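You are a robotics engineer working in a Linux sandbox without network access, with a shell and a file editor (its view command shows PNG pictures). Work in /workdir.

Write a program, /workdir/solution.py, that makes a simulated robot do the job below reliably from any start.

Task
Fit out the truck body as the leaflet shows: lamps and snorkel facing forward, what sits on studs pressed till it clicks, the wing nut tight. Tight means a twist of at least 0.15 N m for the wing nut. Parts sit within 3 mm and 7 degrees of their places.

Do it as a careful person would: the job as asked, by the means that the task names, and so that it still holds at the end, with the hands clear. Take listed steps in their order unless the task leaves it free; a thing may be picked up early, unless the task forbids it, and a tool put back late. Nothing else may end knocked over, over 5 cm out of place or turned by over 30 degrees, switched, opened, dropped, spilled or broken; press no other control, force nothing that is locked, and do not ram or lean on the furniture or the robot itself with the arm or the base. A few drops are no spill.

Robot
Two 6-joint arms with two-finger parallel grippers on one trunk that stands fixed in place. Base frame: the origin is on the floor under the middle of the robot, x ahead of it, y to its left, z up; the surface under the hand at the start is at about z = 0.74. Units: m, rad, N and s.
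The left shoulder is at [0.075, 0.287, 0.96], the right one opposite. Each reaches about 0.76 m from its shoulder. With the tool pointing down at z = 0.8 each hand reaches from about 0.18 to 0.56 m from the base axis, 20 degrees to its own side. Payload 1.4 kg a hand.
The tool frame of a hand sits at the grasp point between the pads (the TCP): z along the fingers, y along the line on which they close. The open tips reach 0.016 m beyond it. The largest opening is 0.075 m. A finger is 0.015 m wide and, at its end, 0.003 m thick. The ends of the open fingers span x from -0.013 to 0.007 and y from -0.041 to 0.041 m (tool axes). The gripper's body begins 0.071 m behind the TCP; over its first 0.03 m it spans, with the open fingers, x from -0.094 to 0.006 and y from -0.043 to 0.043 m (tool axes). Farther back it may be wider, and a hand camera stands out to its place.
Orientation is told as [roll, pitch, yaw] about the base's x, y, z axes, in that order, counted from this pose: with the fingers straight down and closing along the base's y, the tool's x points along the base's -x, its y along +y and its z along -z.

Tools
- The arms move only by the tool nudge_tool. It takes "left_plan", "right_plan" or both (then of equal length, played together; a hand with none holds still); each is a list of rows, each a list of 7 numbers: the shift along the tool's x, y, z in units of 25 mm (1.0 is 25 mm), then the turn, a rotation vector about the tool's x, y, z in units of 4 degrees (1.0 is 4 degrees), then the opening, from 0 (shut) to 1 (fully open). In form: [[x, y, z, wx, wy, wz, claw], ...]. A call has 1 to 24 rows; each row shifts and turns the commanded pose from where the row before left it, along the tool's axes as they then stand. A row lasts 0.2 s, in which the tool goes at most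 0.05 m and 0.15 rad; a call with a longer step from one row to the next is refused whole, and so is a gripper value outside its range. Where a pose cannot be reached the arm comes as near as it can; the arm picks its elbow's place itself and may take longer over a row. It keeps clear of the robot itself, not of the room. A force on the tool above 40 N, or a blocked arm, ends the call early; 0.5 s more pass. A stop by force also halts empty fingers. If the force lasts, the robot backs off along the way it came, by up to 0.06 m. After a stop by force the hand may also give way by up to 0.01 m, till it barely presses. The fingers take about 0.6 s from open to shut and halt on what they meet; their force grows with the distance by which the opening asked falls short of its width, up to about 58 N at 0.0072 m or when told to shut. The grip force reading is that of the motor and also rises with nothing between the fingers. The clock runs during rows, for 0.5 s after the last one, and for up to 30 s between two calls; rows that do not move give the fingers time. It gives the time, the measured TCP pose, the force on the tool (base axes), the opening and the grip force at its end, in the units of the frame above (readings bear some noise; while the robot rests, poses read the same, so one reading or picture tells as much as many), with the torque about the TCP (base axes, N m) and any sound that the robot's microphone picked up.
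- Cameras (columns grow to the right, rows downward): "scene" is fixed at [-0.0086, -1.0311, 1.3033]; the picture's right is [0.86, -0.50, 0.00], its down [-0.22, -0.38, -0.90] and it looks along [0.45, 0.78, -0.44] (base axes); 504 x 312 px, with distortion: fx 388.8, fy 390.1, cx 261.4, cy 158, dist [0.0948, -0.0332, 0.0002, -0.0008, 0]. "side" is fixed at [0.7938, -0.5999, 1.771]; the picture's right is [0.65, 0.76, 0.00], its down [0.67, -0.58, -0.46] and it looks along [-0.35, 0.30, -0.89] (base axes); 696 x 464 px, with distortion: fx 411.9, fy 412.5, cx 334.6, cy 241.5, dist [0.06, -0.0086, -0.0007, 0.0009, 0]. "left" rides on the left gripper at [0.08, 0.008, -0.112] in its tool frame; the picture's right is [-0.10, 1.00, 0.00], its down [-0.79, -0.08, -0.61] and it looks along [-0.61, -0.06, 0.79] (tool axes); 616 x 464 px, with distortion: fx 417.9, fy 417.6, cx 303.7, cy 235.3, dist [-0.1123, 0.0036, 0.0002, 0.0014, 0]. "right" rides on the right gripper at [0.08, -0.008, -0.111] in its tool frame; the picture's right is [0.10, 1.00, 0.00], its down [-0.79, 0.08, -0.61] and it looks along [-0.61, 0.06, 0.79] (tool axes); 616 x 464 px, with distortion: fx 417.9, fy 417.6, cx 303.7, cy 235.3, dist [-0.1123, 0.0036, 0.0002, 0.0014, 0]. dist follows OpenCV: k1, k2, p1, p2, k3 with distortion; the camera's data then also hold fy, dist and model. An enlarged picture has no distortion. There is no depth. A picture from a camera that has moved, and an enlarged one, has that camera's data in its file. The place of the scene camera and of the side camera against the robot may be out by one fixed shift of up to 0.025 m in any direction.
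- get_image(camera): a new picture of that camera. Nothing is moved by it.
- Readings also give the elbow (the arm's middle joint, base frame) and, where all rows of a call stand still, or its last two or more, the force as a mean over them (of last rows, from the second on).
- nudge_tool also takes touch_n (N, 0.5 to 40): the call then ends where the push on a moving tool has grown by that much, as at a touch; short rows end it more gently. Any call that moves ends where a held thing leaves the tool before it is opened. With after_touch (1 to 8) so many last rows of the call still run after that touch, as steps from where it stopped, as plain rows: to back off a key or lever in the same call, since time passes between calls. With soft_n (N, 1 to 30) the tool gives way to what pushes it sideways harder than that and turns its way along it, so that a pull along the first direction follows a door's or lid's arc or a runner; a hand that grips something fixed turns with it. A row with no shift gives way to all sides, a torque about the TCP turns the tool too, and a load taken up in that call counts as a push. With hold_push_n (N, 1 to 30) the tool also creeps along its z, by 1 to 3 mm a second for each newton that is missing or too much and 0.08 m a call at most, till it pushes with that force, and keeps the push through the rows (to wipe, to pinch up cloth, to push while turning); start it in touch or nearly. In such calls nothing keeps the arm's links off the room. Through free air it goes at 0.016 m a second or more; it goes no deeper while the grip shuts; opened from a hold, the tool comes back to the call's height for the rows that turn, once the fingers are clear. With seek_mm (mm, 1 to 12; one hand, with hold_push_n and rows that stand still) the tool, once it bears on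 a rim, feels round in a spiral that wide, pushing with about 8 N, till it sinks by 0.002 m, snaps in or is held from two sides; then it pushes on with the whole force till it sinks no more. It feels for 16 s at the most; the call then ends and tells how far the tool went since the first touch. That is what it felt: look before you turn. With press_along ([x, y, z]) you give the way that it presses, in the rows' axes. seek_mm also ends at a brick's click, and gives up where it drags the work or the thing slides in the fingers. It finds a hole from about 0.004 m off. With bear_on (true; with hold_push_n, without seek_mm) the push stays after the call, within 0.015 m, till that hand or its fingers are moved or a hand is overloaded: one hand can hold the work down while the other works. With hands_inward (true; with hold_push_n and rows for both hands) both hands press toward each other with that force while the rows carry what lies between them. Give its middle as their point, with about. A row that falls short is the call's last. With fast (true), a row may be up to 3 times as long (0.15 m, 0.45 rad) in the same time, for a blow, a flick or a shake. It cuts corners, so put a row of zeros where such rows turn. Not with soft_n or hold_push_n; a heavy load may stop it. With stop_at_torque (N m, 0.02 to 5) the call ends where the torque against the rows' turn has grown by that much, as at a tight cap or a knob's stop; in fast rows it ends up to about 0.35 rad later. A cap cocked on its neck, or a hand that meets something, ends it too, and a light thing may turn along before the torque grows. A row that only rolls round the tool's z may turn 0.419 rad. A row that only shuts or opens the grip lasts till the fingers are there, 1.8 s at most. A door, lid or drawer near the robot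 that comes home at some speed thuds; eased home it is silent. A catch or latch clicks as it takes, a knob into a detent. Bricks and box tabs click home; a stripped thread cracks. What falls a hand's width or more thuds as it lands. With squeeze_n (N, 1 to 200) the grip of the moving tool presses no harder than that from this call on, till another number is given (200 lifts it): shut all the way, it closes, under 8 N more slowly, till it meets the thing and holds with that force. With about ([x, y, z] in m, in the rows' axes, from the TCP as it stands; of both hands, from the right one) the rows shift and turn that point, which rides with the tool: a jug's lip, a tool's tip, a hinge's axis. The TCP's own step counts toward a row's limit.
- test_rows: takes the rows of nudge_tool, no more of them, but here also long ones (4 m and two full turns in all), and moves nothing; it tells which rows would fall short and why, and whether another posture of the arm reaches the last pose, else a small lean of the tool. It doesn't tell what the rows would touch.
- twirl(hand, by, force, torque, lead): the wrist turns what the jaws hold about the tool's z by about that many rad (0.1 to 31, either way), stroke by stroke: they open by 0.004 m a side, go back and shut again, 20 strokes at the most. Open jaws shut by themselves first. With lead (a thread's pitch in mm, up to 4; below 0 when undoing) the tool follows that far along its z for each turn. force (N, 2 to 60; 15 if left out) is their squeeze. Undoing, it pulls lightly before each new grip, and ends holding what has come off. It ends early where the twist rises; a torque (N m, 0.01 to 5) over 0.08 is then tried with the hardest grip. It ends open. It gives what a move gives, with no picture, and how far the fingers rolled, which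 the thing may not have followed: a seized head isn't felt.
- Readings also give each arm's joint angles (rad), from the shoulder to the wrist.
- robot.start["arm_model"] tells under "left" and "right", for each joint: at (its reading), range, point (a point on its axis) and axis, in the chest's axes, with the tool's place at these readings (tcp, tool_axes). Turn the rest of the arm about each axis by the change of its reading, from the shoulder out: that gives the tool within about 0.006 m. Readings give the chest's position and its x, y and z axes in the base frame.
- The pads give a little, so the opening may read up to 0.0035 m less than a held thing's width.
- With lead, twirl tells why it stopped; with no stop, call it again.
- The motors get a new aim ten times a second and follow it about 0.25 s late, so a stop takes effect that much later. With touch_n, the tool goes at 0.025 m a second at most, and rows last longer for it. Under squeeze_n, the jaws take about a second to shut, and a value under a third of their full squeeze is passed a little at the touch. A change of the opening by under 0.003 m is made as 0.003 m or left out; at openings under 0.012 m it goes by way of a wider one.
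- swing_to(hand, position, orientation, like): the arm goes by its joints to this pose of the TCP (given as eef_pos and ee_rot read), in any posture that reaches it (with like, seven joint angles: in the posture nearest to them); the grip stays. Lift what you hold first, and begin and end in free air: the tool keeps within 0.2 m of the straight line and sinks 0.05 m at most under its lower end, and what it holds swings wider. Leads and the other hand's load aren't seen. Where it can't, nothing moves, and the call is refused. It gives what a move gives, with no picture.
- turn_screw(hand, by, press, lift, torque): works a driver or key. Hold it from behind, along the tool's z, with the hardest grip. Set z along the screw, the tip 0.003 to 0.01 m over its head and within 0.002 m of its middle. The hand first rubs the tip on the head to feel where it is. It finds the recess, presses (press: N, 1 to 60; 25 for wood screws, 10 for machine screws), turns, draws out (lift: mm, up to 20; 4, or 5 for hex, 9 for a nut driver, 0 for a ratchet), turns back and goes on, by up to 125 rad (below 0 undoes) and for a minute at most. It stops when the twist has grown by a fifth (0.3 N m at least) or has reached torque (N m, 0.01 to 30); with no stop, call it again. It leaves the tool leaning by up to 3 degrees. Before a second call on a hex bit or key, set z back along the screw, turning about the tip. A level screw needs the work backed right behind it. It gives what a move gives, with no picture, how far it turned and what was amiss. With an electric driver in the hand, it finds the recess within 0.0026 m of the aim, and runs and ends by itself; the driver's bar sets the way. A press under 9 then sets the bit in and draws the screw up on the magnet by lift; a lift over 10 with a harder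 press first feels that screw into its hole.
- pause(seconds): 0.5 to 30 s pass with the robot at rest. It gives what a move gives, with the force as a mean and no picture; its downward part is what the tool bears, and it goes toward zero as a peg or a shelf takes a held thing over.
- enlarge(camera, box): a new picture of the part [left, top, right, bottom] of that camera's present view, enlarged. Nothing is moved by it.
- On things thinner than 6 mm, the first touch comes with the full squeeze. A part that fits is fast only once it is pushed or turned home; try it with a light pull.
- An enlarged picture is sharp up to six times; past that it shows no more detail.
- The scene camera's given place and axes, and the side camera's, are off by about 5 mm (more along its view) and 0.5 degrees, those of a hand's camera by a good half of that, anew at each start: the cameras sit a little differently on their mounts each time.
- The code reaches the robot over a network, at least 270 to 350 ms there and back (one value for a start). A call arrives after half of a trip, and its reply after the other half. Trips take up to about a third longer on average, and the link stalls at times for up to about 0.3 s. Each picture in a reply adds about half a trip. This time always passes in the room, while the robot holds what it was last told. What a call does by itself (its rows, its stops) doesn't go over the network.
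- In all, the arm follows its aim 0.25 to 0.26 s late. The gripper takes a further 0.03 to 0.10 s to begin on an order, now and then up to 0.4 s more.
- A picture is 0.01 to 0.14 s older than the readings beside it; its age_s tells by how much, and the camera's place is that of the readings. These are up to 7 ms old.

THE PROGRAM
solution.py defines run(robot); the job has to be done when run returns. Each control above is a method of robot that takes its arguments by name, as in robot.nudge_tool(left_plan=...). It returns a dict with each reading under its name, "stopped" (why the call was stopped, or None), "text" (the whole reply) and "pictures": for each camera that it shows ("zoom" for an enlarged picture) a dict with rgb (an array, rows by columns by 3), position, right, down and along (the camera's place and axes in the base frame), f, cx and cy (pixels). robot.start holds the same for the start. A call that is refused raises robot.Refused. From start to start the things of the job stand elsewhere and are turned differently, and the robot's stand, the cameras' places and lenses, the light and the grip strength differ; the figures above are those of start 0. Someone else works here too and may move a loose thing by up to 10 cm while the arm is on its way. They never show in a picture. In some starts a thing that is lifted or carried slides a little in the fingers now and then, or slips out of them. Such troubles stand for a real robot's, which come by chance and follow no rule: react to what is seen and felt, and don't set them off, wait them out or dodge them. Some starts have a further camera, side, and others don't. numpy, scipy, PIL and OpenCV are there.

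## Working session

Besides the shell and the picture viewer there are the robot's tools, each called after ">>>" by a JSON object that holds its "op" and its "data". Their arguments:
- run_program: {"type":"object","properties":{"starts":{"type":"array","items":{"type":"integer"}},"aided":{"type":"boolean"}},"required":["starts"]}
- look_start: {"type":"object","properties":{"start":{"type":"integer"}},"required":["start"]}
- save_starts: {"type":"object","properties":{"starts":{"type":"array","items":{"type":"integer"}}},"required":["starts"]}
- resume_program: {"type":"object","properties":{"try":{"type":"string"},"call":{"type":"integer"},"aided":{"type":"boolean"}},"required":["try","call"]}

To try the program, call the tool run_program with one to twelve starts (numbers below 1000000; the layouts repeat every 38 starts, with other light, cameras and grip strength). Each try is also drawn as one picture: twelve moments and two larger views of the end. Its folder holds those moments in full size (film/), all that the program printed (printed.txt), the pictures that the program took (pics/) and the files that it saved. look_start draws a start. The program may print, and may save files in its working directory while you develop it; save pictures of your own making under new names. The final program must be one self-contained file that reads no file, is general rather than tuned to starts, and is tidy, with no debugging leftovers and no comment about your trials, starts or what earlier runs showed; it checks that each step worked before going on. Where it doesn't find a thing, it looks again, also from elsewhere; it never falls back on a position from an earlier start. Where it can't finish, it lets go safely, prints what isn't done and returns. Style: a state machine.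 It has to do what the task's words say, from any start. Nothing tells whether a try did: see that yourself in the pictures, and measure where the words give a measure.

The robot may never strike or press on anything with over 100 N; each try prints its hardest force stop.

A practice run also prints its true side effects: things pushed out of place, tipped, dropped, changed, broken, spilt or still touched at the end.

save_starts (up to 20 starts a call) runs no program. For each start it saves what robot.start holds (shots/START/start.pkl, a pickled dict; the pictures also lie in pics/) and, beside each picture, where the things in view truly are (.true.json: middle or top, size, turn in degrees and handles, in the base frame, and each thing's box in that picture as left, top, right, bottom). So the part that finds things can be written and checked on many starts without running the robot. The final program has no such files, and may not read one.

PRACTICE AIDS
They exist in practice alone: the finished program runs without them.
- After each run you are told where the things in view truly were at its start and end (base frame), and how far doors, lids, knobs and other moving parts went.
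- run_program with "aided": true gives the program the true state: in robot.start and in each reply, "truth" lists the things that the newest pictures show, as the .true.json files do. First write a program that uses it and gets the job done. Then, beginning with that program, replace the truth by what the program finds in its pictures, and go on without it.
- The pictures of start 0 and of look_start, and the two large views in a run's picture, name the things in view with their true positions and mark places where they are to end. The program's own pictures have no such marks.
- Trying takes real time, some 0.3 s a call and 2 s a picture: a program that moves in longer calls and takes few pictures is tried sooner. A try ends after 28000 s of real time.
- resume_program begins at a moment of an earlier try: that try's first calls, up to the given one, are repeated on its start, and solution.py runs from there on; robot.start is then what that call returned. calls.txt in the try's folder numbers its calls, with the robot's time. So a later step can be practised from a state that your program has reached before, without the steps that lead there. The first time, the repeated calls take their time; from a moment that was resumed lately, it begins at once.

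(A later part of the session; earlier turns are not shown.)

```bash
cd /workdir; cat src/f_world.py
```

```text
# ---------------------------------------------------------------- what is where: one Kalman filter over arms, cameras and things

PALM = Shape(palm())
FINGERS = [Shape([(corners * (1, side, 1), paint, edges) for corners, paint, edges in finger()]) for side in SIDES]


def spread_of(position, angle):
    """A covariance from standard deviations in mm and degrees."""
    return np.diag(np.r_[np.broadcast_to(position, 3) * MM, np.broadcast_to(angle, 3) * DEG] ** 2)


def spread_about(place, point, position, angle):
    """The same for turns about a point and along the world's axes, told in the axes of a pose."""
    change = adjoint(inv(place) @ shift(point))
    return change @ spread_of(position, angle) @ change.T


def resting(solid, rotation, spot, height=TABLE_Z):
    """The pose in which a solid lies on a level top with its middle over a spot."""
    return pose(rotation, np.r_[spot[:2] - (rotation @ solid.middle)[:2], height - (solid.corners @ rotation[2]).min()])


def settled(kind, place, height=TABLE_Z):
    """The nearest pose in which a thing can lie."""
    options = [(rest, place @ twin) for rest in kind.lies for twin in kind.twins]
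    rest, turned = max(options, key=lambda option: option[0][2] @ option[1][2, :3])
    turn = turned[:3, :3] @ rest.T
    rotation = rot_z(np.arctan2(turn[1, 0] - turn[0, 1], turn[0, 0] + turn[1, 1])) @ rest @ turned[:3, :3].T @ place[:3, :3]
    return resting(kind.solid, rotation, carry(place, kind.solid.middle), height)


def lying_spread(solid, place, position, yaw, tilt=0.3):
    return spread_about(place, carry(place, solid.middle), (position, position, 0.2), (tilt, tilt, yaw))


class Frame:
    """An uncertain pose that rides on a parent: an arm, another frame, or the world (None)."""

    def __init__(self, world, parent, local, spread):
        self.parent, self.local, self.slots = parent, local, world.claim(self, spread)

    def correct(self, step):
        self.local = self.local @ pose_of(step)

    @property
    def pose(self):
        return self.local if self.parent is None else self.parent.pose @ self.local

    def slopes(self, size):
        slopes = np.zeros((6, size)) if self.parent is None else adjoint(inv(self.local)) @ self.parent.slopes(size)
        slopes[:, self.slots] += np.eye(6)
        return slopes


class Thing(Frame):
    def __init__(self, world, name, local, spread):
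        super().__init__(world, None, local, spread)
        self.name, self.kind, self.solid = name, KINDS[name], KINDS[name].solid
        self.home = local
        world.things.append(self)

    @property
    def middle(self):
        return carry(self.pose, self.solid.middle)

    def rides_on(self, frame):
        return self is frame or self.parent is frame or (isinstance(self.parent, Thing) and self.parent.rides_on(frame))


class Camera(Frame):
    def __init__(self, world, name, picture, arm):
        self.name, self.gain, self.lens = name, None, {key: picture[key] for key in ('f', 'cx', 'cy')}
        self.size = np.array(np.shape(picture['rgb'])[1::-1])
        self.given = camera_pose(picture) if arm is None else inv(arm.read) @ camera_pose(picture)
        super().__init__(world, arm, self.given, spread_of(16, 0.6) if arm is None else spread_of(2.5, 0.3))

    def view(self, picture):
        view = View(picture, self.gain)
        view.camera, self.gain = self, view.gain
        view.offset = inv(self.given if self.parent is None else self.parent.read @ self.given) @ camera_pose(picture)
        return view

    def pixels(self, points):
        return points[..., :2] / np.maximum(points[..., 2:], 1e-3) * self.lens['f'] + (self.lens['cx'], self.lens['cy'])


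class Arm:
    """An arm's readings, and how its tool truly lies off them: by joint offsets, play, a tilt, a shift and a wandering rest."""
    DOUBTS = np.r_[0.012, 0.012, 0.02, 0.03, 0.03, 0.03, [0.0015] * 6, [0.004] * 3, [0.018] * 3, [0.0013] * 3, [0.004] * 3]

    def __init__(self, world, hand, reply):
        self.hand, self.errors, self.slots = hand, np.zeros(len(self.DOUBTS)), world.claim(self, np.diag(self.DOUBTS ** 2))
        self.q, self.play = read_posture(reply, hand), np.zeros(6)
        self.aim, self.learnt, self.opening, self.adrift = self.q, np.zeros((2, 6)), OPEN, True
        self.held, self.hold = None, 0.0
        self.note(reply)

    def note(self, reply):
        """Takes in the readings and tells how far the joints went."""
        self.read, self.width = read_pose(reply, self.hand), reply[self.hand + '_width']
        self.force = np.array(reply.get(self.hand + '_mean force', reply[self.hand + '_ft_force']))
        self.moment = np.array(reply[self.hand + '_moment'])
        before, self.q = self.q, read_posture(reply, self.hand)
        self.play = (self.play + (self.q - before) / 0.002).clip(-1, 1)
        return norm(self.q - before)

    @property
    def emptied(self):
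        return self.width < 0.3 * self.hold

    def leads(self, q, ways):
        """How far each joint's aim must lead to move it one way (1, -1) against its friction, or to leave it at ease (0)."""
        reach = UPPER_ARM * np.sin(q[1]) + FOREARM * np.sin(q[1] + q[2] - BEND)
        friction = np.array([0.006, max(0.074 * reach - 0.006, 0.006), 0.013, 0.017, 0.017, 0.012])
        return ways * friction + ((1 + ways) * self.learnt[0] + (1 - ways) * self.learnt[1]) / 2

    def learn(self, wanted, ways):
        self.learnt += 0.35 * np.array([ways > 0, ways < 0]) * (wanted - self.q).clip(-0.015, 0.015)
        self.learnt = 0.97 * self.learnt.clip(-0.04, 0.04)

    def correct(self, step):
        self.errors = self.errors + step

    def effects(self, q):
        """The tool's pose as read, and the shift and turn (world axes) that each error gives it."""
        points, axes, tool = chain(self.hand, q)
        joints = np.concatenate([np.cross(axes, tool[..., None, :3, 3] - points), axes], -1)
        plain = np.broadcast_to(np.eye(6), joints.shape)
        return tool, np.concatenate([joints, joints * self.play[:, None], plain, plain], -2)

    def tool(self, q):
        tool, effects = self.effects(q)
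        return displaced(tool, self.errors @ effects)

    def posture(self, tool):
        """The readings at which the tool truly has this pose, and their distance from the joints' limits."""
        q, margin = backward(self.hand, tool)
        for _ in range(3):
            q, margin = backward(self.hand, displaced(tool, -self.errors @ self.effects(q)[1]))
        return q, margin

    @property
    def pose(self):
        return self.tool(self.q)

    def slopes(self, size):
        slopes = np.zeros((6, size))
        slopes[:, self.slots] = adjoint(pose(self.pose[:3, :3].T)) @ self.effects(self.q)[1].T
        return slopes

    def balls(self):
        return np.vstack([placed(self.pose, hand_balls(self.width)), link_balls(self.hand, self.q)])


def displaced(tools, steps):
    spins = Rotation.from_rotvec(steps[..., 3:].reshape(-1, 3)).as_matrix().reshape(steps.shape[:-1] + (3, 3))
    return poses(spins @ tools[..., :3, :3], tools[..., :3, 3] + steps[..., :3])


class World:
    def __init__(self, start):
        self.spread, self.owners, self.things, self.lost = np.zeros((0, 0)), [], [], []
        self.arms = {hand: Arm(self, hand, start) for hand in HANDS}
        self.cameras = {name: Camera(self, name, picture, self.arms.get(name)) for name, picture in start['pictures'].items()}
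        self.grid = None

    def claim(self, owner, spread):
        first = len(self.spread)
        self.spread = block_diag(self.spread, spread)
        self.owners.append(owner)
        return slice(first, len(self.spread))

    def note(self, reply):
        for arm in self.arms.values():
            kept, rest = np.exp(-arm.note(reply) / 0.6), slice(arm.slots.stop - 6, arm.slots.stop)
            arm.errors[-6:] *= kept
            self.spread[rest] *= kept
            self.spread[:, rest] *= kept
            self.spread[rest, rest] += (1 - kept ** 2) * np.diag(arm.DOUBTS[-6:] ** 2)

    def doubt(self, frame, spread):
        self.spread[frame.slots, frame.slots] += spread

    def put(self, frame, parent, local, spread):
        """Forgets what was known of a frame and places it anew."""
        frame.parent, frame.local = parent, local
        self.spread[frame.slots], self.spread[:, frame.slots] = 0, 0
        self.doubt(frame, spread)

    def relabel(self, thing, twin):
        """Turns a thing's axes to others in which it is the same."""
        change, thing.local = adjoint(inv(twin)), thing.local @ twin
        self.spread[thing.slots] = change @ self.spread[thing.slots]
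        self.spread[:, thing.slots] = self.spread[:, thing.slots] @ change.T

    def lay(self, thing):
        """Takes a thing to have come to rest on the table."""
        place = settled(thing.kind, thing.pose)
        self.put(thing, None, place, lying_spread(thing.solid, place, 2.5, 3, thing.kind.wobble))

    def lose(self, thing):
        """Leaves a thing, and what rides on it, out of account till it is found again."""
        self.hand_over(thing, None)
        self.lost += [one for one in self.things if one.rides_on(thing)]
        self.things = [one for one in self.things if one not in self.lost]

    def admit(self, name, place, spread):
        """A thing that has been found, for the first time or again."""
        known = [thing for thing in self.lost if thing.name == name and thing.parent is None]
        if not known:
            return Thing(self, name, place, spread)
        self.put(known[0], None, place, spread)
        self.things += [one for one in self.lost if one.rides_on(known[0])]
        self.lost = [one for one in self.lost if one not in self.things]
        return known[0]

    def between(self, base, frame):
        """The pose of a frame in another, and its slopes with all that is uncertain."""
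        size = len(self.spread)
        if base is None:
            return frame.pose, frame.slopes(size)
        place = inv(base.pose) @ frame.pose
        return place, frame.slopes(size) - adjoint(inv(place)) @ base.slopes(size)

    def spread_between(self, base, frame):
        slopes = self.between(base, frame)[1]
        return slopes @ self.spread @ slopes.T

    def hand_over(self, frame, parent):
        """Lets a frame ride on another parent from now on."""
        frame.local, slopes = self.between(parent, frame)
        frame.parent = parent
        self.spread[frame.slots] = slopes @ self.spread
        self.spread[:, frame.slots] = self.spread @ slopes.T

    def fuse(self, base, frame, measured, information, pull=np.zeros(6)):
        """Takes in a measurement of a frame's pose in another."""
        total = np.zeros(len(self.spread))
        for _ in range(3):
            place, slopes = self.between(base, frame)
            shared = self.spread @ slopes.T
            gain = shared @ inv(np.eye(6) + information @ slopes @ shared)
            step = gain @ (information @ (slopes @ total - step_of(inv(measured) @ place)) + pull) - total
            total += step
            for owner in self.owners:
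                owner.correct(step[owner.slots])
        self.spread -= gain @ information @ shared.T
        self.spread = (self.spread + self.spread.T) / 2

    def obstacles(self, *left_out):
        things = self.things + [thing for thing in self.lost if thing.name == 'truck' or thing.parent is not None]
        solids = [(thing.solid, thing.pose) for thing in things if not any(thing.rides_on(frame) for frame in left_out)]
        return solids + [(KINDS['stand'].solid, np.eye(4))]

    def named(self, name):
        return [thing for thing in self.things if thing.name == name]

    # -------- pictures

    def scene(self, eye):
        """The things, then each hand's palm and two fingers, as a camera at this pose has them."""
        scene = [(thing.solid, thing.pose) for thing in self.things]
        for arm in self.arms.values():
            tool = arm.pose
            scene += [(PALM, tool)] + [(shape, tool @ shift(side * Y * arm.width / 2)) for shape, side in zip(FINGERS, SIDES)]
        return [(shape, inv(eye) @ place) for shape, place in scene]

    def expose(self, view):
        """Evens out the camera's exposure by the paints that the view should show."""
        eye = view.camera.pose @ view.offset
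        pixels = view.size * (np.indices((24, 24)).reshape(2, -1).T + 0.5) / 24
        rays = view.rays(pixels)
        _, which, _, paint, _ = cast(self.scene(eye), rays)
        spots = on_plane(inv(eye) @ shift(TABLE_Z * Z), rays)[:, :2]
        known = np.where(which < 0, (np.abs(spots - (0.5, -0.1)) < (0.25, 0.55)).all(1), which < len(self.things))
        weights = known / PAINT_SPREADS[paint, 0] ** 2 * np.where(PAINT_TONES[paint, 0] > 5, 1, 0.2)
        if known.sum() > 40:
            ratios = (np.exp(PAINT_TONES[paint, 0]) - 42) / (view.colours(pixels).sum(1) + 3)
            order = ratios.argsort()
            view.brighten(np.clip(ratios[order[np.searchsorted(weights[order].cumsum(), 0.4 * weights.sum())]], 0.5, 1.5))
            view.factor = ratios[order[np.searchsorted(weights[order].cumsum(), 0.4 * weights.sum())]]  # dev

    def accept(self, view, frame, match, floor, offset=np.eye(4)):
        """Fuses a match in a view, allowing for the faults of the model."""
        soften, change = inv(np.eye(6) + match.information @ floor), adjoint(inv(offset))
        self.fuse(view.camera, frame, view.offset @ match.place @ inv(offset),
                  change.T @ soften @ match.information @ change, change.T @ soften @ match.pull)

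    def see_grid(self, view):
        eye, floor = view.camera.pose @ view.offset, spread_of(0.2, 0.03)
        if self.grid is None:
            match = GridMatch(view, inv(eye) @ shift((0.45, 0, TABLE_Z)), spread_of((300, 300, 15), (4, 4, 30)), self.scene(eye))
            if match.quality < 0.5 or match.length < 100:
                return False
            found = eye @ match.place
            self.grid = Frame(self, None, pose(rot_z(vector_of(found[:3, :3])[2]), (*found[:2, 3], TABLE_Z)), spread_of((100, 100, 0), (0, 0, 20)))
        else:
            spread = self.spread_between(view.camera, self.grid) + spread_of(0.5, 0.1)
            match = GridMatch(view, inv(eye) @ self.grid.pose, spread, self.scene(eye))
            log('   grid', view.camera.name, match.quality, match.length, getattr(match, 'surprise', 0))  # dev
            if match.quality < 0.5 or match.length < 80 or match.surprise > 35:
                return False
            if max(spread[0, 0], spread[1, 1]) > (0.2 * PITCH) ** 2:  # one line may be taken for the next
                floor = spread_of((500, 500, 0.2), 0.03)
        self.accept(view, self.grid, match, floor)
        return True

    def see_fingers(self, view):
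        """Sets a hand's camera right against the fingers that it shows."""
        arm = view.camera.parent
        for k, side in enumerate(SIDES):
            scene, offset = self.scene(view.camera.pose @ view.offset), shift(side * Y * arm.width / 2)
            index, change = len(self.things) + 3 * HANDS.index(arm.hand) + 1 + k, adjoint(inv(offset))
            spread = change @ self.spread_between(view.camera, arm) @ change.T + spread_of(0.3, 0.2)
            match = Match(view, scene, index, spread, search(view, scene, index, spread)[0])
            log('   finger', arm.hand, match.quality, match.length, match.surprise)  # dev
            if match.quality > 0.4 and match.surprise < 30:
                self.accept(view, arm, match, spread_of(0.4, 0.3), offset)

    def see(self, view, thing, least=0.45):
        """Looks for a thing where it should be: True if it is there, False if not, None if it is out of sight."""
        scene, index = self.scene(view.camera.pose @ view.offset), self.things.index(thing)
        outline = Outline(view, scene, index, 150)
        if len(outline) < 12:
            return None
        middle = outline.points.mean(0)
        flaw = 0.25 * MM / norm(outline.points.std(0))  # by this share the part of it that is in view may differ from its model
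        sight = np.r_[middle - inv(scene[index][1])[:3, 3], 0, 0, 0]
        floor = spread_about(np.eye(4), middle, 0.15, np.hypot(0.05, flaw / DEG)) + flaw ** 2 * np.outer(sight, sight)
        spread = self.spread_between(view.camera, thing) + floor
        slopes = outline.slopes(view, scene[index][1])[1]
        wide = np.einsum('ni,ij,nj->n', slopes, spread, slopes).mean() > 2.5 ** 2
        guesses = [None] + ([search(view, scene, index, spread)[0]] if wide else [])
        match = max((Match(view, scene, index, spread, guess) for guess in guesses), key=lambda match: match.quality - 0.005 * match.surprise)
        log('   see', view.camera.name, thing.name, 'wide' * int(wide), match.quality, match.length / MM, match.surprise, step_of(inv(scene[index][1]) @ match.place) * UNITS)  # dev
        if match.length < min(1.2 * thing.solid.radius, 0.1):
            return None
        if match.quality < least or match.surprise > 30:
            return False
        self.accept(view, thing, match, floor)
        return True
```

```bash
cd /workdir; cat src/h_survey.py; cat build.py dev/devlog.py dev/lib.py layouts.py dev/t7.py
```

```text
# ---------------------------------------------------------------- finding things

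# paints by which things are noticed: the kinds that show each, how high it lies (mm), and its least and most area (mm2)
SIGNS = {
    'orange': (('board',), 19, 900, 4500), 'green': (('case',), 20, 600, 4500), 'blue': (('water can',), 25, 200, 2600),
    'teal': (('cooler',), 15, 100, 2600), 'yellow': (('lamp',), 14, 70, 420), 'brass': (('nut',), 7, 50, 520),
    'red': (('fuel can', 'winch', 'extinguisher'), 20, 50, 2600), 'white': (('tyre', 'cooler'), 33, 700, 2600),
    'black': (('rack', 'tyre', 'snorkel'), 12, 400, 30000), 'steel': (('bull bar',), 20, 1000, 16000),
    'wood': (('pallet',), 8, 2500, 7000),
}
WORKSPACE = np.array([(0.14, -0.85), (0.86, 0.75)])
NEEDED = collections.Counter([name for name, _, _ in JOB] + ['truck', 'pallet'])
CELLS = np.mgrid[0.19:0.8:0.05, -0.75:0.6:0.05, TABLE_Z + 0.01:1:1].reshape(3, -1).T
PALLET_Z = TABLE_Z + 12 * MM


def coverage(view, scene, index):
    """How much the pixels that a shape of a scene would cover speak for it: their mean, and their area."""
    shape, place = scene[index]
    corners = view.pixels(carry(place, shape.corners))
    low, high = corners.min(0).clip(0, view.size - 1), corners.max(0).clip(0, view.size - 1)
    pixels = low + (high - low) * (np.indices((36, 36)).reshape(2, -1).T + 0.5) / 36
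    _, which, _, paint, _ = cast(scene, view.rays(pixels))
    own = which == index
    if not own.any():
        return 0.0, 0.0
    tones = tone(view.colours(pixels[own]))
    odds = (likeness(tones, paint[own]) + 0.03) / np.maximum(likeness(tones, 0), 0.1)
    return np.log(odds).mean(), own.mean() * (high - low).prod() * (carry(place, shape.middle)[2] / view.focus[0]) ** 2


def glints(view):
    """Where sharp streaks without colour lie, as polished tubes make them, filled in."""
    streaks = cv2.GaussianBlur(sum(view.sharpness), (0, 0), 2) > 1.0
    return cv2.dilate(streaks.astype(np.uint8), np.ones((7, 7), np.uint8)) > 0


class Surveyor:
    """Takes pictures and brings the world up to date with them."""

    def __init__(self, driver):
        self.driver, self.world, self.random = driver, driver.world, np.random.default_rng(0)

    def read(self, view, things):
        """Looks for known things in a view, the biggest first, and tells which are there."""
        eye = inv(view.camera.pose @ view.offset)
        sizes = {}
        for thing in things:
            middle = carry(eye, thing.middle)
            size = thing.solid.radius / max(middle[2], 0.02)
            if middle[2] > -thing.solid.radius and view.holds(view.pixels(middle), -1.5 * size * view.focus[0]):
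                sizes[thing] = size
        return {thing: self.world.see(view, thing) for thing in sorted(sizes, key=sizes.get, reverse=True)}

    def look(self, camera, things, around=None, radius=0.0):
        view = self.driver.picture(camera, around, radius)
        if view is None:
            return {}
        if camera.parent is not None and (around is None or radius > 0.06):
            self.world.see_grid(view)
        seen = self.read(view, things)
        snap(self.world, view, things)  # dev
        return seen

    def taken(self, view):
        """The pixels of a view that known things, the hands and the robot's stand account for."""
        eye = view.camera.pose @ view.offset
        scene = self.world.scene(eye) + [(KINDS['stand'].solid, inv(eye))]
        if view.taken[0] != len(scene):
            coarse = np.stack(np.meshgrid(np.arange(1.5, view.size[0], 4), np.arange(1.5, view.size[1], 4)), -1)
            hits = (cast(scene, view.rays(coarse.reshape(-1, 2)))[1] >= 0).reshape(coarse.shape[:2]).astype(np.uint8)
            if view.camera.parent is not None:
                hits[view.rays(coarse)[..., 1] > 0.27] = 1
            view.taken = len(scene), cv2.dilate(cv2.resize(hits, tuple(view.size), interpolation=cv2.INTER_NEAREST), np.ones((9, 9), np.uint8))
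        return view.taken[1]

    def spots(self, view, paint, height, least, most):
        """Places where a paint shows and nothing known accounts for it."""
        eye = view.camera.pose @ view.offset
        mask = glints(view) if paint == 'steel' else view.like(PAINT_INDEX[paint]) > np.maximum(0.25, view.like(0))
        mask = mask.astype(np.uint8)
        if paint != 'steel':
            mask = cv2.morphologyEx(mask, cv2.MORPH_OPEN, np.ones((3, 3), np.uint8))
        mask &= 1 - self.taken(view)
        _, _, sizes, centres = cv2.connectedComponentsWithStats(cv2.morphologyEx(mask, cv2.MORPH_CLOSE, np.ones((5, 5), np.uint8)))
        level = inv(eye) @ shift(Z * (TABLE_Z + height * MM))
        points = on_plane(level, view.rays(centres[1:])) + Z * (TABLE_Z + height * MM)
        areas = sizes[1:, 4] * (norm(points - eye[:3, 3], axis=1) / view.focus[0] / MM) ** 2
        good = (areas > least) & (areas < most) & (points[:, :2] > WORKSPACE[0]).all(1) & (points[:, :2] < WORKSPACE[1]).all(1)
        return points[good][np.argsort(-areas[good])]

    def identify(self, view, names, spot, height=TABLE_Z):
        """The likeliest of some kinds near a spot: its name, its pose, and how good the likeness is; or None."""
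        eye = view.camera.pose @ view.offset
        keep_case('identify', self.world, view, names=names, spot=spot, height=height)  # dev
        scene, trials, best = self.world.scene(eye) + [None], [], None
        blur = self.world.spread_between(None, view.camera)
        for name in names:
            kind = KINDS[name]
            step = (15 if kind.solid.radius > 0.04 else 22.5) * DEG
            fallen = any(thing.name == name for thing in self.world.lost) and name != 'truck'
            for rest, yaw in [(rest, yaw) for rest in (kind.lies if fallen else kind.rests)
                              for yaw in np.arange(0, 2 * np.pi / (kind.folds if abs(rest[2, 2]) > 0.9 else 1) - 1e-6, step)]:
                middle = carry(resting(kind.solid, rest, spot, height), kind.solid.middle)
                along_ray = spot + (spot - eye[:3, 3]) * (middle[2] - spot[2]) / (spot[2] - eye[2, 3])
                place = resting(kind.solid, rot_z(yaw) @ rest, along_ray, height)
                scene[-1] = (kind.solid, inv(eye) @ place)
                spread = lying_spread(kind.solid, place, 3 + (0.3 if name == 'bull bar' else 0.17) * kind.solid.radius / MM, 8, kind.wobble)
                guess, score = search(view, scene, len(scene) - 1, spread, effort=0.4)
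                trials.append((score, name, guess))
        trials.sort(key=lambda trial: -trial[0])
        for name in names:
            kind = KINDS[name]
            for _, _, guess in [trial for trial in trials if trial[1] == name][:6]:
                scene[-1] = (kind.solid, guess)
                change = adjoint(inv(view.offset @ guess))
                spread = lying_spread(kind.solid, eye @ guess, 4, 6, kind.wobble) + change @ blur @ change.T
                guess = search(view, scene, len(scene) - 1, spread)[0]
                match = Match(view, scene, len(scene) - 1, spread, guess)
                scene[-1] = (kind.solid, match.place)
                likely, area = coverage(view, scene, len(scene) - 1)
                worth = likely * area + 0.01 * (match.quality - 0.35) * match.length
                if match.length > 1.5 * kind.solid.radius and (best is None or worth > best[0]):
                    best = worth, name, eye @ match.place, match.quality, likely
        if best is None:
            return None
        _, name, place, quality, likely = best
        solid = KINDS[name].solid
        points = carry(inv(eye) @ place, solid.balls[:, :3])
        shown = (view.holds(view.pixels(points)) & (cast(scene[:-1], unit(points))[0] > norm(points, axis=1))).mean()
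        room = clearance(placed(place, solid.balls), self.world.obstacles(), 0)
        log('  identify', view.camera.name, names, spot, name, 'q', quality, 'l', likely, 'shown', shown, 'room', room / MM, carry(place, solid.middle))  # dev
        _LOG['identify'] = name, place, quality, likely, shown, room  # dev
        if quality > (0.45 if name == 'truck' else 0.58) and likely > 0 and shown > (0.3 if name == 'truck' else 0.7) and room > -0.003:
            return name, place

    def enter(self, view, name, place, height=TABLE_Z):
        """Adds a thing that a view shows to the world."""
        kind = KINDS[name]
        place = settled(kind, place, height)
        thing = self.world.admit(name, place, lying_spread(kind.solid, place, 2, 2, kind.wobble) if name != 'truck' else lying_spread(kind.solid, place, 30, 3, 0.03))
        self.world.see(view, thing, 0.3)
        return thing

    def find_truck(self, view):
        for spot in self.spots(view, 'tan', 85, 12000, 200000)[:2]:
            found = self.identify(view, ('truck',), spot)
            if found:
                return self.enter(view, *found)

    def find_leaflet(self, view):
        """The leaflet stands behind the truck; it is known by its dense print on white."""
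        light = view.tones[..., 0]
        busy = cv2.blur(np.abs(light - cv2.blur(light, (3, 3))), (7, 7)) > 0.012
        paper = cv2.dilate(((light > PAINT_TONES[0, 0] + 0.1) & (np.abs(view.tones[..., 1:]).max(-1) < 0.05)).astype(np.uint8), np.ones((7, 7)))
        printed = (busy * paper).astype(np.float32)
        across, up = np.mgrid[-1.2:1.21:0.1, -0.14:1.15:0.08].reshape(2, -1)
        points, inside = MM * np.c_[149 * up, 212 * across, 260 * up], (np.abs(across) < 1.01) & (up > 0) & (up < 1)
        eye, random = view.camera.pose @ view.offset, np.random.default_rng(0)
        open_to_view = 1 - self.taken(view).astype(np.float32)
        trials, scale = np.c_[self.world.named('truck')[0].middle[None, :2] + (0.22, 0), 0], np.array([0.08, 0.12, 0.12])
        for _ in range(7):
            trials = (trials[:, None] + scale * random.normal(size=(len(trials), 1500 // len(trials), 3))).reshape(-1, 3)
            places = poses(turns(2, trials[:, 2]), np.c_[trials[:, :2], np.full(len(trials), TABLE_Z)])
            pixels = view.pixels(placed(inv(eye) @ places, np.c_[points, 0 * up])[..., :3]).astype(np.float32)
            votes = cv2.remap((printed - 0.45) * open_to_view, pixels, None, cv2.INTER_NEAREST)
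            scores = votes @ np.where(inside, 1, -0.6) / inside.sum() - 0.1 * trials[:, 2] ** 2
            trials, scale = trials[np.argsort(-scores)[:15]], 0.6 * scale
        log('  leaflet', trials[0], scores.max())  # dev
        if scores.max() > 0.15:
            place = places[scores.argmax()]
            return Thing(self.world, 'leaflet', place, lying_spread(KINDS['leaflet'].solid, place, 8, 2, 0.03))

    def missing(self):
        return [name for name, count in NEEDED.items() if len(self.world.named(name)) < count]

    def discover(self, view):
        """Looks closely at each spot in a view that may be a missing thing."""
        if 'truck' in self.missing() and not self.find_truck(view):
            return
        for paint, (names, *limits) in SIGNS.items():
            tried = []
            while set(names) & set(self.missing()) and len(tried) < 5:
                spots = [spot for spot in self.spots(view, paint, *limits) if all(norm(spot - old) > 0.012 for old in tried)]
                if not spots:
                    break
                tried.append(spots[0])
                wanted = [name for name in names if name in self.missing()]
                close = self.driver.picture(view.camera, spots[0], 0.015 + 1.3 * max(KINDS[name].solid.radius for name in wanted))
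                height = PALLET_Z if paint == 'orange' else TABLE_Z
                found = self.identify(close, names, spots[0], height)
                if found and found[0] in wanted:
                    self.enter(close, *found, height)
                snap(self.world, close)  # dev
        boards = self.world.named('board')
        if 'pallet' in self.missing() and len(boards) == 2:
            place = pose(boards[0].pose[:3, :3], np.r_[(boards[0].middle + boards[1].middle)[:2] / 2, TABLE_Z])
            self.world.see(view, Thing(self.world, 'pallet', place, lying_spread(KINDS['pallet'].solid, place, 4, 2, 0.03)))

    def sights(self, arm, postures, points):
        """For each posture, how well the hand's camera would show each of some points, 0 to 1."""
        camera = self.world.cameras[arm.hand]
        eyes = arm.tool(postures) @ camera.local
        local = (points - eyes[:, None, :3, 3]) @ eyes[:, :3, :3]
        pixels, distance = camera.pixels(local), norm(local, axis=-1)
        shown = (local[..., 2] > 0.05) & ((pixels > 45) & (pixels < camera.size - 45)).all(-1)
        hand = [(PALM, inv(camera.local))] + [(shape, inv(camera.local) @ shift(side * Y * (arm.width / 2 - 0.004))) for shape, side in zip(FINGERS, SIDES)]
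        shown[shown] = (cast(hand, unit(local[shown]))[1] < 0) & (cast(hand, unit(local[shown]) + 0.07 * Y)[1] < 0)
        rows, columns = np.nonzero(shown)
        rising = unit(eyes[rows, :3, 3] - points[columns])
        ray = points[columns, None] + rising[:, None] * np.arange(0.012, 0.25, 0.025)[:, None]
        big = [(thing.solid, thing.pose) for thing in self.world.things if thing.name in ('truck', 'leaflet')]
        shown[rows, columns] = (clearance(np.concatenate([ray, 0 * ray[..., :1]], -1), big, 0, 0.005) > 0.004) & (rising[:, 2] > 0.5)
        return shown * np.clip(0.45 / distance, 0, 1)

    def vantage(self, arm, points, weights):
        """A posture high over the table from which the hand's camera shows the most of some points, and how well it does."""
        swivel, out, height, lean, roll = self.random.uniform((-1.3, 0.12, 0.96, -0.6, -1.5), (1.3, 0.55, 1.12, 0.35, 1.5), (260, 5)).T
        spots = SHOULDERS[arm.hand] * (1, 1, 0) + np.c_[out * np.cos(swivel), out * np.sin(swivel), height]
        postures, margins = arm.posture(poses(turns(2, swivel) @ turns(1, lean) @ DOWN @ turns(2, roll), spots))
        postures = postures[(margins > 0.08) & (np.abs(spots[:, 1]) < 0.7) & (spots[:, 1] * SHOULDERS[arm.hand][1] > -0.02)]
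        postures = postures[self.driver.room(arm, postures, hand_balls(OPEN), self.world.obstacles(arm), False) > 0.039]
        sights = self.sights(arm, postures, points)
        best = (sights @ weights / (3 + norm(postures - arm.q, axis=1))).argmax()
        return postures[best], sights[best]

    def scan(self, points, weights, most):
        """Takes the hands' cameras round to show some points till nothing is missing."""
        for _ in range(most):
            if not self.missing() or weights.max() < 0.1:
                return
            options = [(arm, *self.vantage(arm, points, weights)) for arm in self.world.arms.values() if arm.held is None]
            arm, posture, sight = max(options, key=lambda option: option[2] @ weights)
            log('scan', arm.hand, posture, sight @ weights, weights.sum(), self.missing())  # dev
            weights = weights * (1 - 0.85 * sight)
            try:
                self.driver.travel(arm, posture)
            except Trouble as trouble:
                log('  trouble', trouble)  # dev
                continue
            self.take_in(self.driver.picture(self.world.cameras[arm.hand]))
            if 'truck' in self.missing() or not self.world.named('leaflet'):
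                self.overview()

    def take_in(self, view):
        if view.camera.parent is not None:
            self.world.see_grid(view)
        self.read(view, self.world.things)
        self.discover(view)
        snap(self.world, view)  # dev

    def overview(self):
        """Looks for the truck and the leaflet with the fixed cameras."""
        for camera in self.world.cameras.values():
            if camera.parent is None:
                view = self.driver.picture(camera)
                if self.world.named('truck'):
                    self.world.see(view, self.world.named('truck')[0])
                if (self.world.named('truck') or self.find_truck(view)) and not self.world.named('leaflet'):
                    self.find_leaflet(view)
                snap(self.world, view)  # dev

    def search(self):
        """Looks for what is missing, first of all round the places where things were lost."""
        if 'truck' in self.missing():
            self.overview()
        places = np.reshape([thing.middle for thing in self.world.lost], (-1, 3))
        self.scan(CELLS, 0.15 + 3 * np.exp(-0.5 * (cdist(CELLS[:, :2], places[:, :2]) / 0.08) ** 2).sum(1), 12)

    def survey(self):
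        self.overview()
        for hand in HANDS:
            view = self.driver.picture(self.world.cameras[hand])
            self.world.see_fingers(view)
            self.take_in(view)
        self.scan(CELLS, np.exp(-0.5 * (((CELLS[:, :2] - (0.38, -0.1)) / (0.25, 0.5)) ** 2).sum(1)), 24)
"""python build.py [harness.py] [checkpoint.z]: dev build;  python build.py final : stripped build"""
import sys,glob,base64
text=''.join(open(f).read() for f in sorted(glob.glob('/workdir/src/*.py')))
if sys.argv[1:]==['final']: text=''.join(l for l in text.splitlines(True) if not l.rstrip().endswith('# dev'))
else:
    text+=open('/workdir/dev/devlog.py').read()+''.join('\n\n'+open('/workdir/dev/'+f).read() for f in sys.argv[1:] if f.endswith('.py'))
    text+=''.join('\nRESUME = %r\n'%base64.b64encode(open(f,'rb').read()) for f in sys.argv[1:] if f.endswith('.z'))
    text+=''.join('\n'+f+'\n' for f in sys.argv[1:] if '=' in f)
compile(text,'solution.py','exec');open('/workdir/solution.py','w').write(text);print(len(text.splitlines()),'lines')


# ---- development aids
import pickle, time
UNITS = np.r_[[1e3] * 3, [1 / DEG] * 3]
_LOG = {'file': None, 'trace': [], 't': 0.0, 'calls': 0}


def log(*items):
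    def fmt(v):
        if isinstance(v, (float, np.floating)): return f'{v:.2f}'
        if isinstance(v, np.ndarray): return '[' + ' '.join(f'{x:.2f}' if abs(x) < 100 and x != round(x) else f'{x:.0f}' for x in v.ravel()) + ']'
        return str(v)
    if _LOG['file'] is None: _LOG['file'] = open('log.txt', 'w', buffering=1)
    print(f"{_LOG['t']:6.1f}", *map(fmt, items), file=_LOG['file'])


def trace(driver, control, arguments):
    r = driver.reply; _LOG['t'] = r['time_s']
    _LOG['trace'].append({'control': control, 't': r['time_s'], 'hand': arguments.get('hand') or ('left' if 'left_plan' in arguments else 'right'),
                          **{h: (a.q.copy(), a.aim.copy(), a.learnt.copy(), a.force.copy(), a.width) for h, a in driver.world.arms.items()}})
    known = ('time_s', 'left', 'right', 'chest', 'stops so far')
    extra = [l for l in r['text'].split('\n') if not l.startswith(known)]
    if extra or r['stopped']: log('  !!', control, r['stopped'], extra)


def snap(world, view, things=None, name=None):
    if not _LOG.get('snap', True): return
    scene = world.scene(view.camera.pose @ view.offset)
    im = (255 * (view.rgb.clip(0, 255) / 255) ** .7).astype(np.uint8)
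    for k, t in enumerate(world.things):
        if things is None or t in things:
            for u in Outline(view, scene, k, 300).pixels: im[int(round(u[1])), int(round(u[0]))] = (255, 0, 255) if t.parent in world.arms.values() else (0, 255, 0)
    if name is None:
        _LOG['calls'] += 1; name = f"v{_LOG['calls']:03d}_{int(_LOG['t'])}_{view.camera.name}.jpg"; log('   ->', name)
    if name: cv2.imwrite(name, im[..., ::-1], [1, 85])
    if name and globals().get('DUMP', True):
        arm = view.camera.parent
        pickle.dump(dict(pic={**view.picture, 'rgb': cv2.imencode('.jpg', np.ascontiguousarray(view.picture['rgb']), [1, 97])[1]}, C=view.camera.pose, rel=view.offset, gain=view.gain,
                         mount=view.camera.local, hand=arm and arm.hand, w=arm and arm.width, grid=world.grid and world.grid.pose, truth=_LOG.get('truth'), t=_LOG['t'], q=arm and arm.q,
                         arms={h: (a.pose, a.width) for h, a in world.arms.items()},
                         things=[(t.slots.start, t.name, t.pose, 'held' if isinstance(t.parent, Arm) else t.parent and t.parent.slots.start) for t in world.things]), open(name[:-3] + 'pk', 'wb'))
    return im


import io, zlib, base64, os


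class _P(pickle.Pickler):
    def persistent_id(self, o):
        if isinstance(o, type) and globals().get(o.__name__) is o: return ('class', o.__name__)
        if isinstance(o, Kind): return ('kind', next(n for n, k in KINDS.items() if k is o))
        if isinstance(o, Counted): return ('robot', 0)
        if isinstance(o, Pinch):
            for n, k in KINDS.items():
                for i, pinch in enumerate(k.pinches):
                    if pinch is o: return ('pinch', n, i)
        if isinstance(o, Solid): return ('solid', next(n for n, k in KINDS.items() if k.__dict__.get('solid') is o))


class _U(pickle.Unpickler):
    def persistent_load(self, p):
        if p[0] == 'robot': return _LOG.get('robot')
        if p[0] == 'pinch': return KINDS[p[1]].pinches[p[2]]
        return globals()[p[1]] if p[0] == 'class' else KINDS[p[1]] if p[0] == 'kind' else KINDS[p[1]].solid


def _rebuild(cls):


def freeze(o):
    f = io.BytesIO(); _P(f, 4).dump(o); return zlib.compress(f.getvalue(), 1)


def thaw(b):
    return _U(io.BytesIO(zlib.decompress(b))).load()


def keep_case(tag, world, view=None, **info):
    if not _LOG.get('cases', True): return
    _LOG['case'] = _LOG.get('case', 0) + 1
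    v = view and (view.camera.name, {**view.picture, 'rgb': cv2.imencode('.jpg', np.ascontiguousarray(view.picture['rgb']), [1, 97])[1]})
    open(f"c{_LOG['case']:03d}_{tag}.z", 'wb').write(freeze((world, v, info)))
    log('   case', _LOG['case'])


def load_case(path):
    world, v, info = thaw(open(path, 'rb').read())
    view = v and world.cameras[v[0]].view({**v[1], 'rgb': cv2.imdecode(v[1]['rgb'], 1)})
    return world, view, info


class Counted:
    """The robot, with its calls counted."""
    def __init__(self, robot): self.robot, self.start, self.Refused, self.count = robot, robot.start, robot.Refused, 0
    def __getattr__(self, name):
        def call(**arguments):
            self.count += 1; r = getattr(self.robot, name)(**arguments); _LOG['t'] = r.get('time_s', _LOG['t']); _LOG['truth'] = r.get('truth', _LOG.get('truth')); return r
        return call


TRUE = {'truck': 'truck body', 'rack': 'roof rack', 'lamp': 'spot lamp', 'board': 'recovery board', 'case': 'cargo case', 'cooler': 'cool box',
        'extinguisher': 'model extinguisher', 'tyre': 'spare tyre', 'nut': 'wing nut'}


def truly(thing):
    """The true middle less the believed one (mm), and what else the truth tells."""
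    t = _LOG.get('truth') or []
    t = [e for e in (t['things'] if isinstance(t, dict) else t) if e['name'] == TRUE.get(thing.name, thing.name) and 'centre' in e]
    if not t: return 'TRUE -'
    e = min(t, key=lambda e: norm(thing.middle - e['centre']))
    return f"TRUE {((e['centre'] - thing.middle) / MM).round(1).tolist()} c {e['centre']} yaw {e['yaw']} tilt {e['tilt']} z {e['foot_top_z']}"


def checkpoint(driver, tag, extra=None):
    n = getattr(driver.robot, 'count', 0)
    open(f'k{n:04d}_{tag.replace(" ", "")}.z', 'wb').write(freeze((driver.world, n, extra))); log('== checkpoint', n, tag)


def begin(robot):
    robot = Counted(robot); extra = None
    if 'RESUME' in globals():
        world, robot.count, extra = thaw(base64.b64decode(RESUME))
    else: world = World(robot.start)
    for a in world.arms.values(): a.__dict__.setdefault('learnt', np.zeros((2, 6)))
    driver = Driver(robot, world); surveyor = Surveyor(driver)
    return world, driver, surveyor, extra


def guarded(function, world):
    import traceback
    t0 = time.process_time()
    try: function()
    except Exception: print(traceback.format_exc()[-700:]); log(traceback.format_exc())
    print('t', _LOG['t'], 'cpu', round(time.process_time() - t0), 'pics', _LOG['calls'])
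    pickle.dump([(t.name, t.pose) for t in world.things], open('world.pkl', 'wb')); pickle.dump(_LOG['trace'], open('trace.pkl', 'wb'))


def keep(job, tag=''):
    n = getattr(job.driver.robot, 'count', 0)
    job.driver.reply = {k: v for k, v in job.driver.reply.items() if k not in ('pictures', 'truth')}
    open(f'j{n:04d}_{len(job.fitted)}{tag}.z', 'wb').write(freeze((job, n))); log('== keep', n, len(job.fitted), tag)
    if len(job.fitted) >= globals().get('UNTIL', 99) or sum(job.failures.values()) >= globals().get('FAILS', 99): raise SystemExit


def run(robot):
    import traceback
    robot = _LOG['robot'] = Counted(robot); t0 = time.process_time()
    if 'RESUME' in globals():
        got = thaw(base64.b64decode(RESUME))
        if len(got) == 3: job, robot.count = Job(robot, got[0]), got[1]
        else: job, robot.count = got
        fresh = Job(robot, job.world)
        for a, b in ((job, fresh), (job.driver, fresh.driver), (job.planner, fresh.planner), (job.surveyor, fresh.surveyor), (job.hands, fresh.hands), (job.world, World(robot.start))):
            for k, v in b.__dict__.items(): a.__dict__.setdefault(k, v)
        for a in job.world.arms.values(): a.__dict__.setdefault('learnt', np.zeros((2, 6))); a.__dict__.setdefault('hold', 0)
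        job.hands.surveyor, job.hands.driver, job.surveyor.driver = job.surveyor, job.driver, job.driver
        if not isinstance(job.planner.shunned, list): job.planner.shunned = []
        job.failures.clear()
        state = getattr(job, globals().get('STATE', 'choose'))
    else: job = Job(robot, World(robot.start)); state = job.survey
    try:
        if 'hook' in globals(): state = hook(job) or state
        job.run(state)
    except SystemExit: pass
    except Exception: print(traceback.format_exc()[-600:]); log(traceback.format_exc())
    print('t', _LOG['t'], 'cpu', round(time.process_time() - t0), 'pics', _LOG['calls'], 'fitted', len(job.fitted), 'failures', sum(job.failures.values()))
    pickle.dump([(t.name, t.pose) for t in job.world.things], open('world.pkl', 'wb')); pickle.dump(_LOG['trace'], open('trace.pkl', 'wb'))
import glob,sys,pickle,types,time
sys.path.insert(0,'/workdir/dev')
def source(upto='z'):
    return ''.join(open(f).read() for f in sorted(glob.glob('/workdir/src/*.py')) if f.split('/')[-1][0]<=upto)
for _f in sorted(glob.glob('/workdir/src/*.py')): exec(compile(open(_f).read(),_f,'exec'))
exec(open('/workdir/dev/devlog.py').read())
from util import *
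np.set_printoptions(precision=2,suppress=True,linewidth=200)
def overlay(view,scene,idx=None,s=1,gamma=.7):
    im=(255*(view.rgb.clip(0,255)/255)**gamma).astype(np.uint8)
    if s!=1: im=cv2.resize(im,None,fx=s,fy=s,interpolation=cv2.INTER_CUBIC)
    for k in (range(len(scene)) if idx is None else idx):
        o=Outline(view,scene,k,most=500)
        for u in (o.pixels+.5)*s-.5: im[int(round(u[1])),int(round(u[0]))]=(0,255,0) if k%2==0 else (255,0,255)
    return im
LOG=_LOG
import json,glob,numpy as np,pickle,cv2
def truth(i):
    th={}
    for f in sorted(glob.glob(f'/workdir/shots/{i}/pics/*.true.json')):
        for t in json.load(open(f))['things']:
            k=(t['name'],tuple(t['centre']))
            if k not in th: th[k]=t
    return list(th.values())
if __name__=='__main__':
    S=200;W,H=270,180
    M=np.full((H*7,W*6,3),255,np.uint8)
    col={'truck body':(100,180,210),'fuel can':(0,0,200),'water can':(200,0,0),'model extinguisher':(200,0,200),'spare tyre':(0,0,0),'roof rack':(60,60,60),'spot lamp':(0,190,190),'recovery board':(0,120,255),'cargo case':(0,130,0),'snorkel':(0,0,0),'winch':(0,0,255),'bull bar':(150,150,150)}
    for i in range(38):
        ox,oy=i%6*W,i//6*H
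        P=lambda p:(int(ox+W/2-p[1]*S),int(oy+H-5-p[0]*S))
        cv2.rectangle(M,(ox,oy),(ox+W,oy+H),(0,0,0),1)
        cv2.putText(M,str(i),(ox+3,oy+15),0,0.5,(0,0,0),1)
        for y in(.3,-.3): cv2.circle(M,P((.06,y)),4,(0,0,0),-1)
        for t in truth(i):
            c=np.array(t['centre'][:2]);a=np.radians(t['yaw']);s=t['size']
            sx,sy=(s[0],s[1]) if t['tilt']<45 else (s[2],s[1])
            u=np.array([np.cos(a),np.sin(a)]);v=np.array([-u[1],u[0]])
            pts=np.array([P(c+u*sx/2*p+v*sy/2*q) for p,q in((1,1),(1,-1),(-1,-1),(-1,1))])
            cv2.polylines(M,[pts],True,col[t['name']],1,cv2.LINE_AA)
            if t['name'] in('truck body','roof rack'): cv2.line(M,P(c),P(c+u*sx/2),col[t['name']],1)
    cv2.imwrite('tmp/a.png',M)
    import collections
    d=collections.defaultdict(list)
    for i in range(38):
        for t in truth(i): d[t['name']].append(t['centre']+[t['yaw'],t['tilt']]+t['size'])
    for k,v in d.items():
        v=np.array(v);print(k,len(v),v.min(0),v.max(0),sorted(set(v[:,4])))
from lib import *
import os;os.chdir('/workdir/tmp');LOG['file']=sys.stdout
def world_of(d):
    W=load_case(sorted(glob.glob('/workdir/'+d+'/c*.z'))[-1])[0]
    P=pickle.load(open('/workdir/'+d+'/world.pkl','rb'))
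    for n,p in P[len(W.things):]: Thing(W,n,p,spread_of(1,1))
    return W
if __name__=='__main__':
  for n,k in KINDS.items():
    if k.pinches: t0=time.time();print(n,len(k.grasps),round(time.time()-t0,1),end='; ')
  print()
  W=thaw(open('/workdir/runs/018_start14/k0064_survey.z','rb').read())[0];P=Planner(W);done=[]
  for st in JOB:
    for hop in range(4):
        t0=time.time()
        try: m=P.route([t for t in W.named(st.name) if t not in done],seats_of(st),W.named(st.base)[0])
        except Trouble as e: print(e);break
        W.relabel(m.thing,m.twin);a=lean(m.thing.pose@m.grasp.tool);m.thing.parent,m.thing.local=m.base,m.place
        print('       ',m.arm.hand,m.grasp.pinch.point,m.grasp.pinch.axis,f'lean {a/DEG:.0f}/{lean(m.thing.pose@m.grasp.tool)/DEG:.0f}',m.thing.middle,f'{time.time()-t0:.1f}s')
        if m.base: done.append(m.thing);break
```

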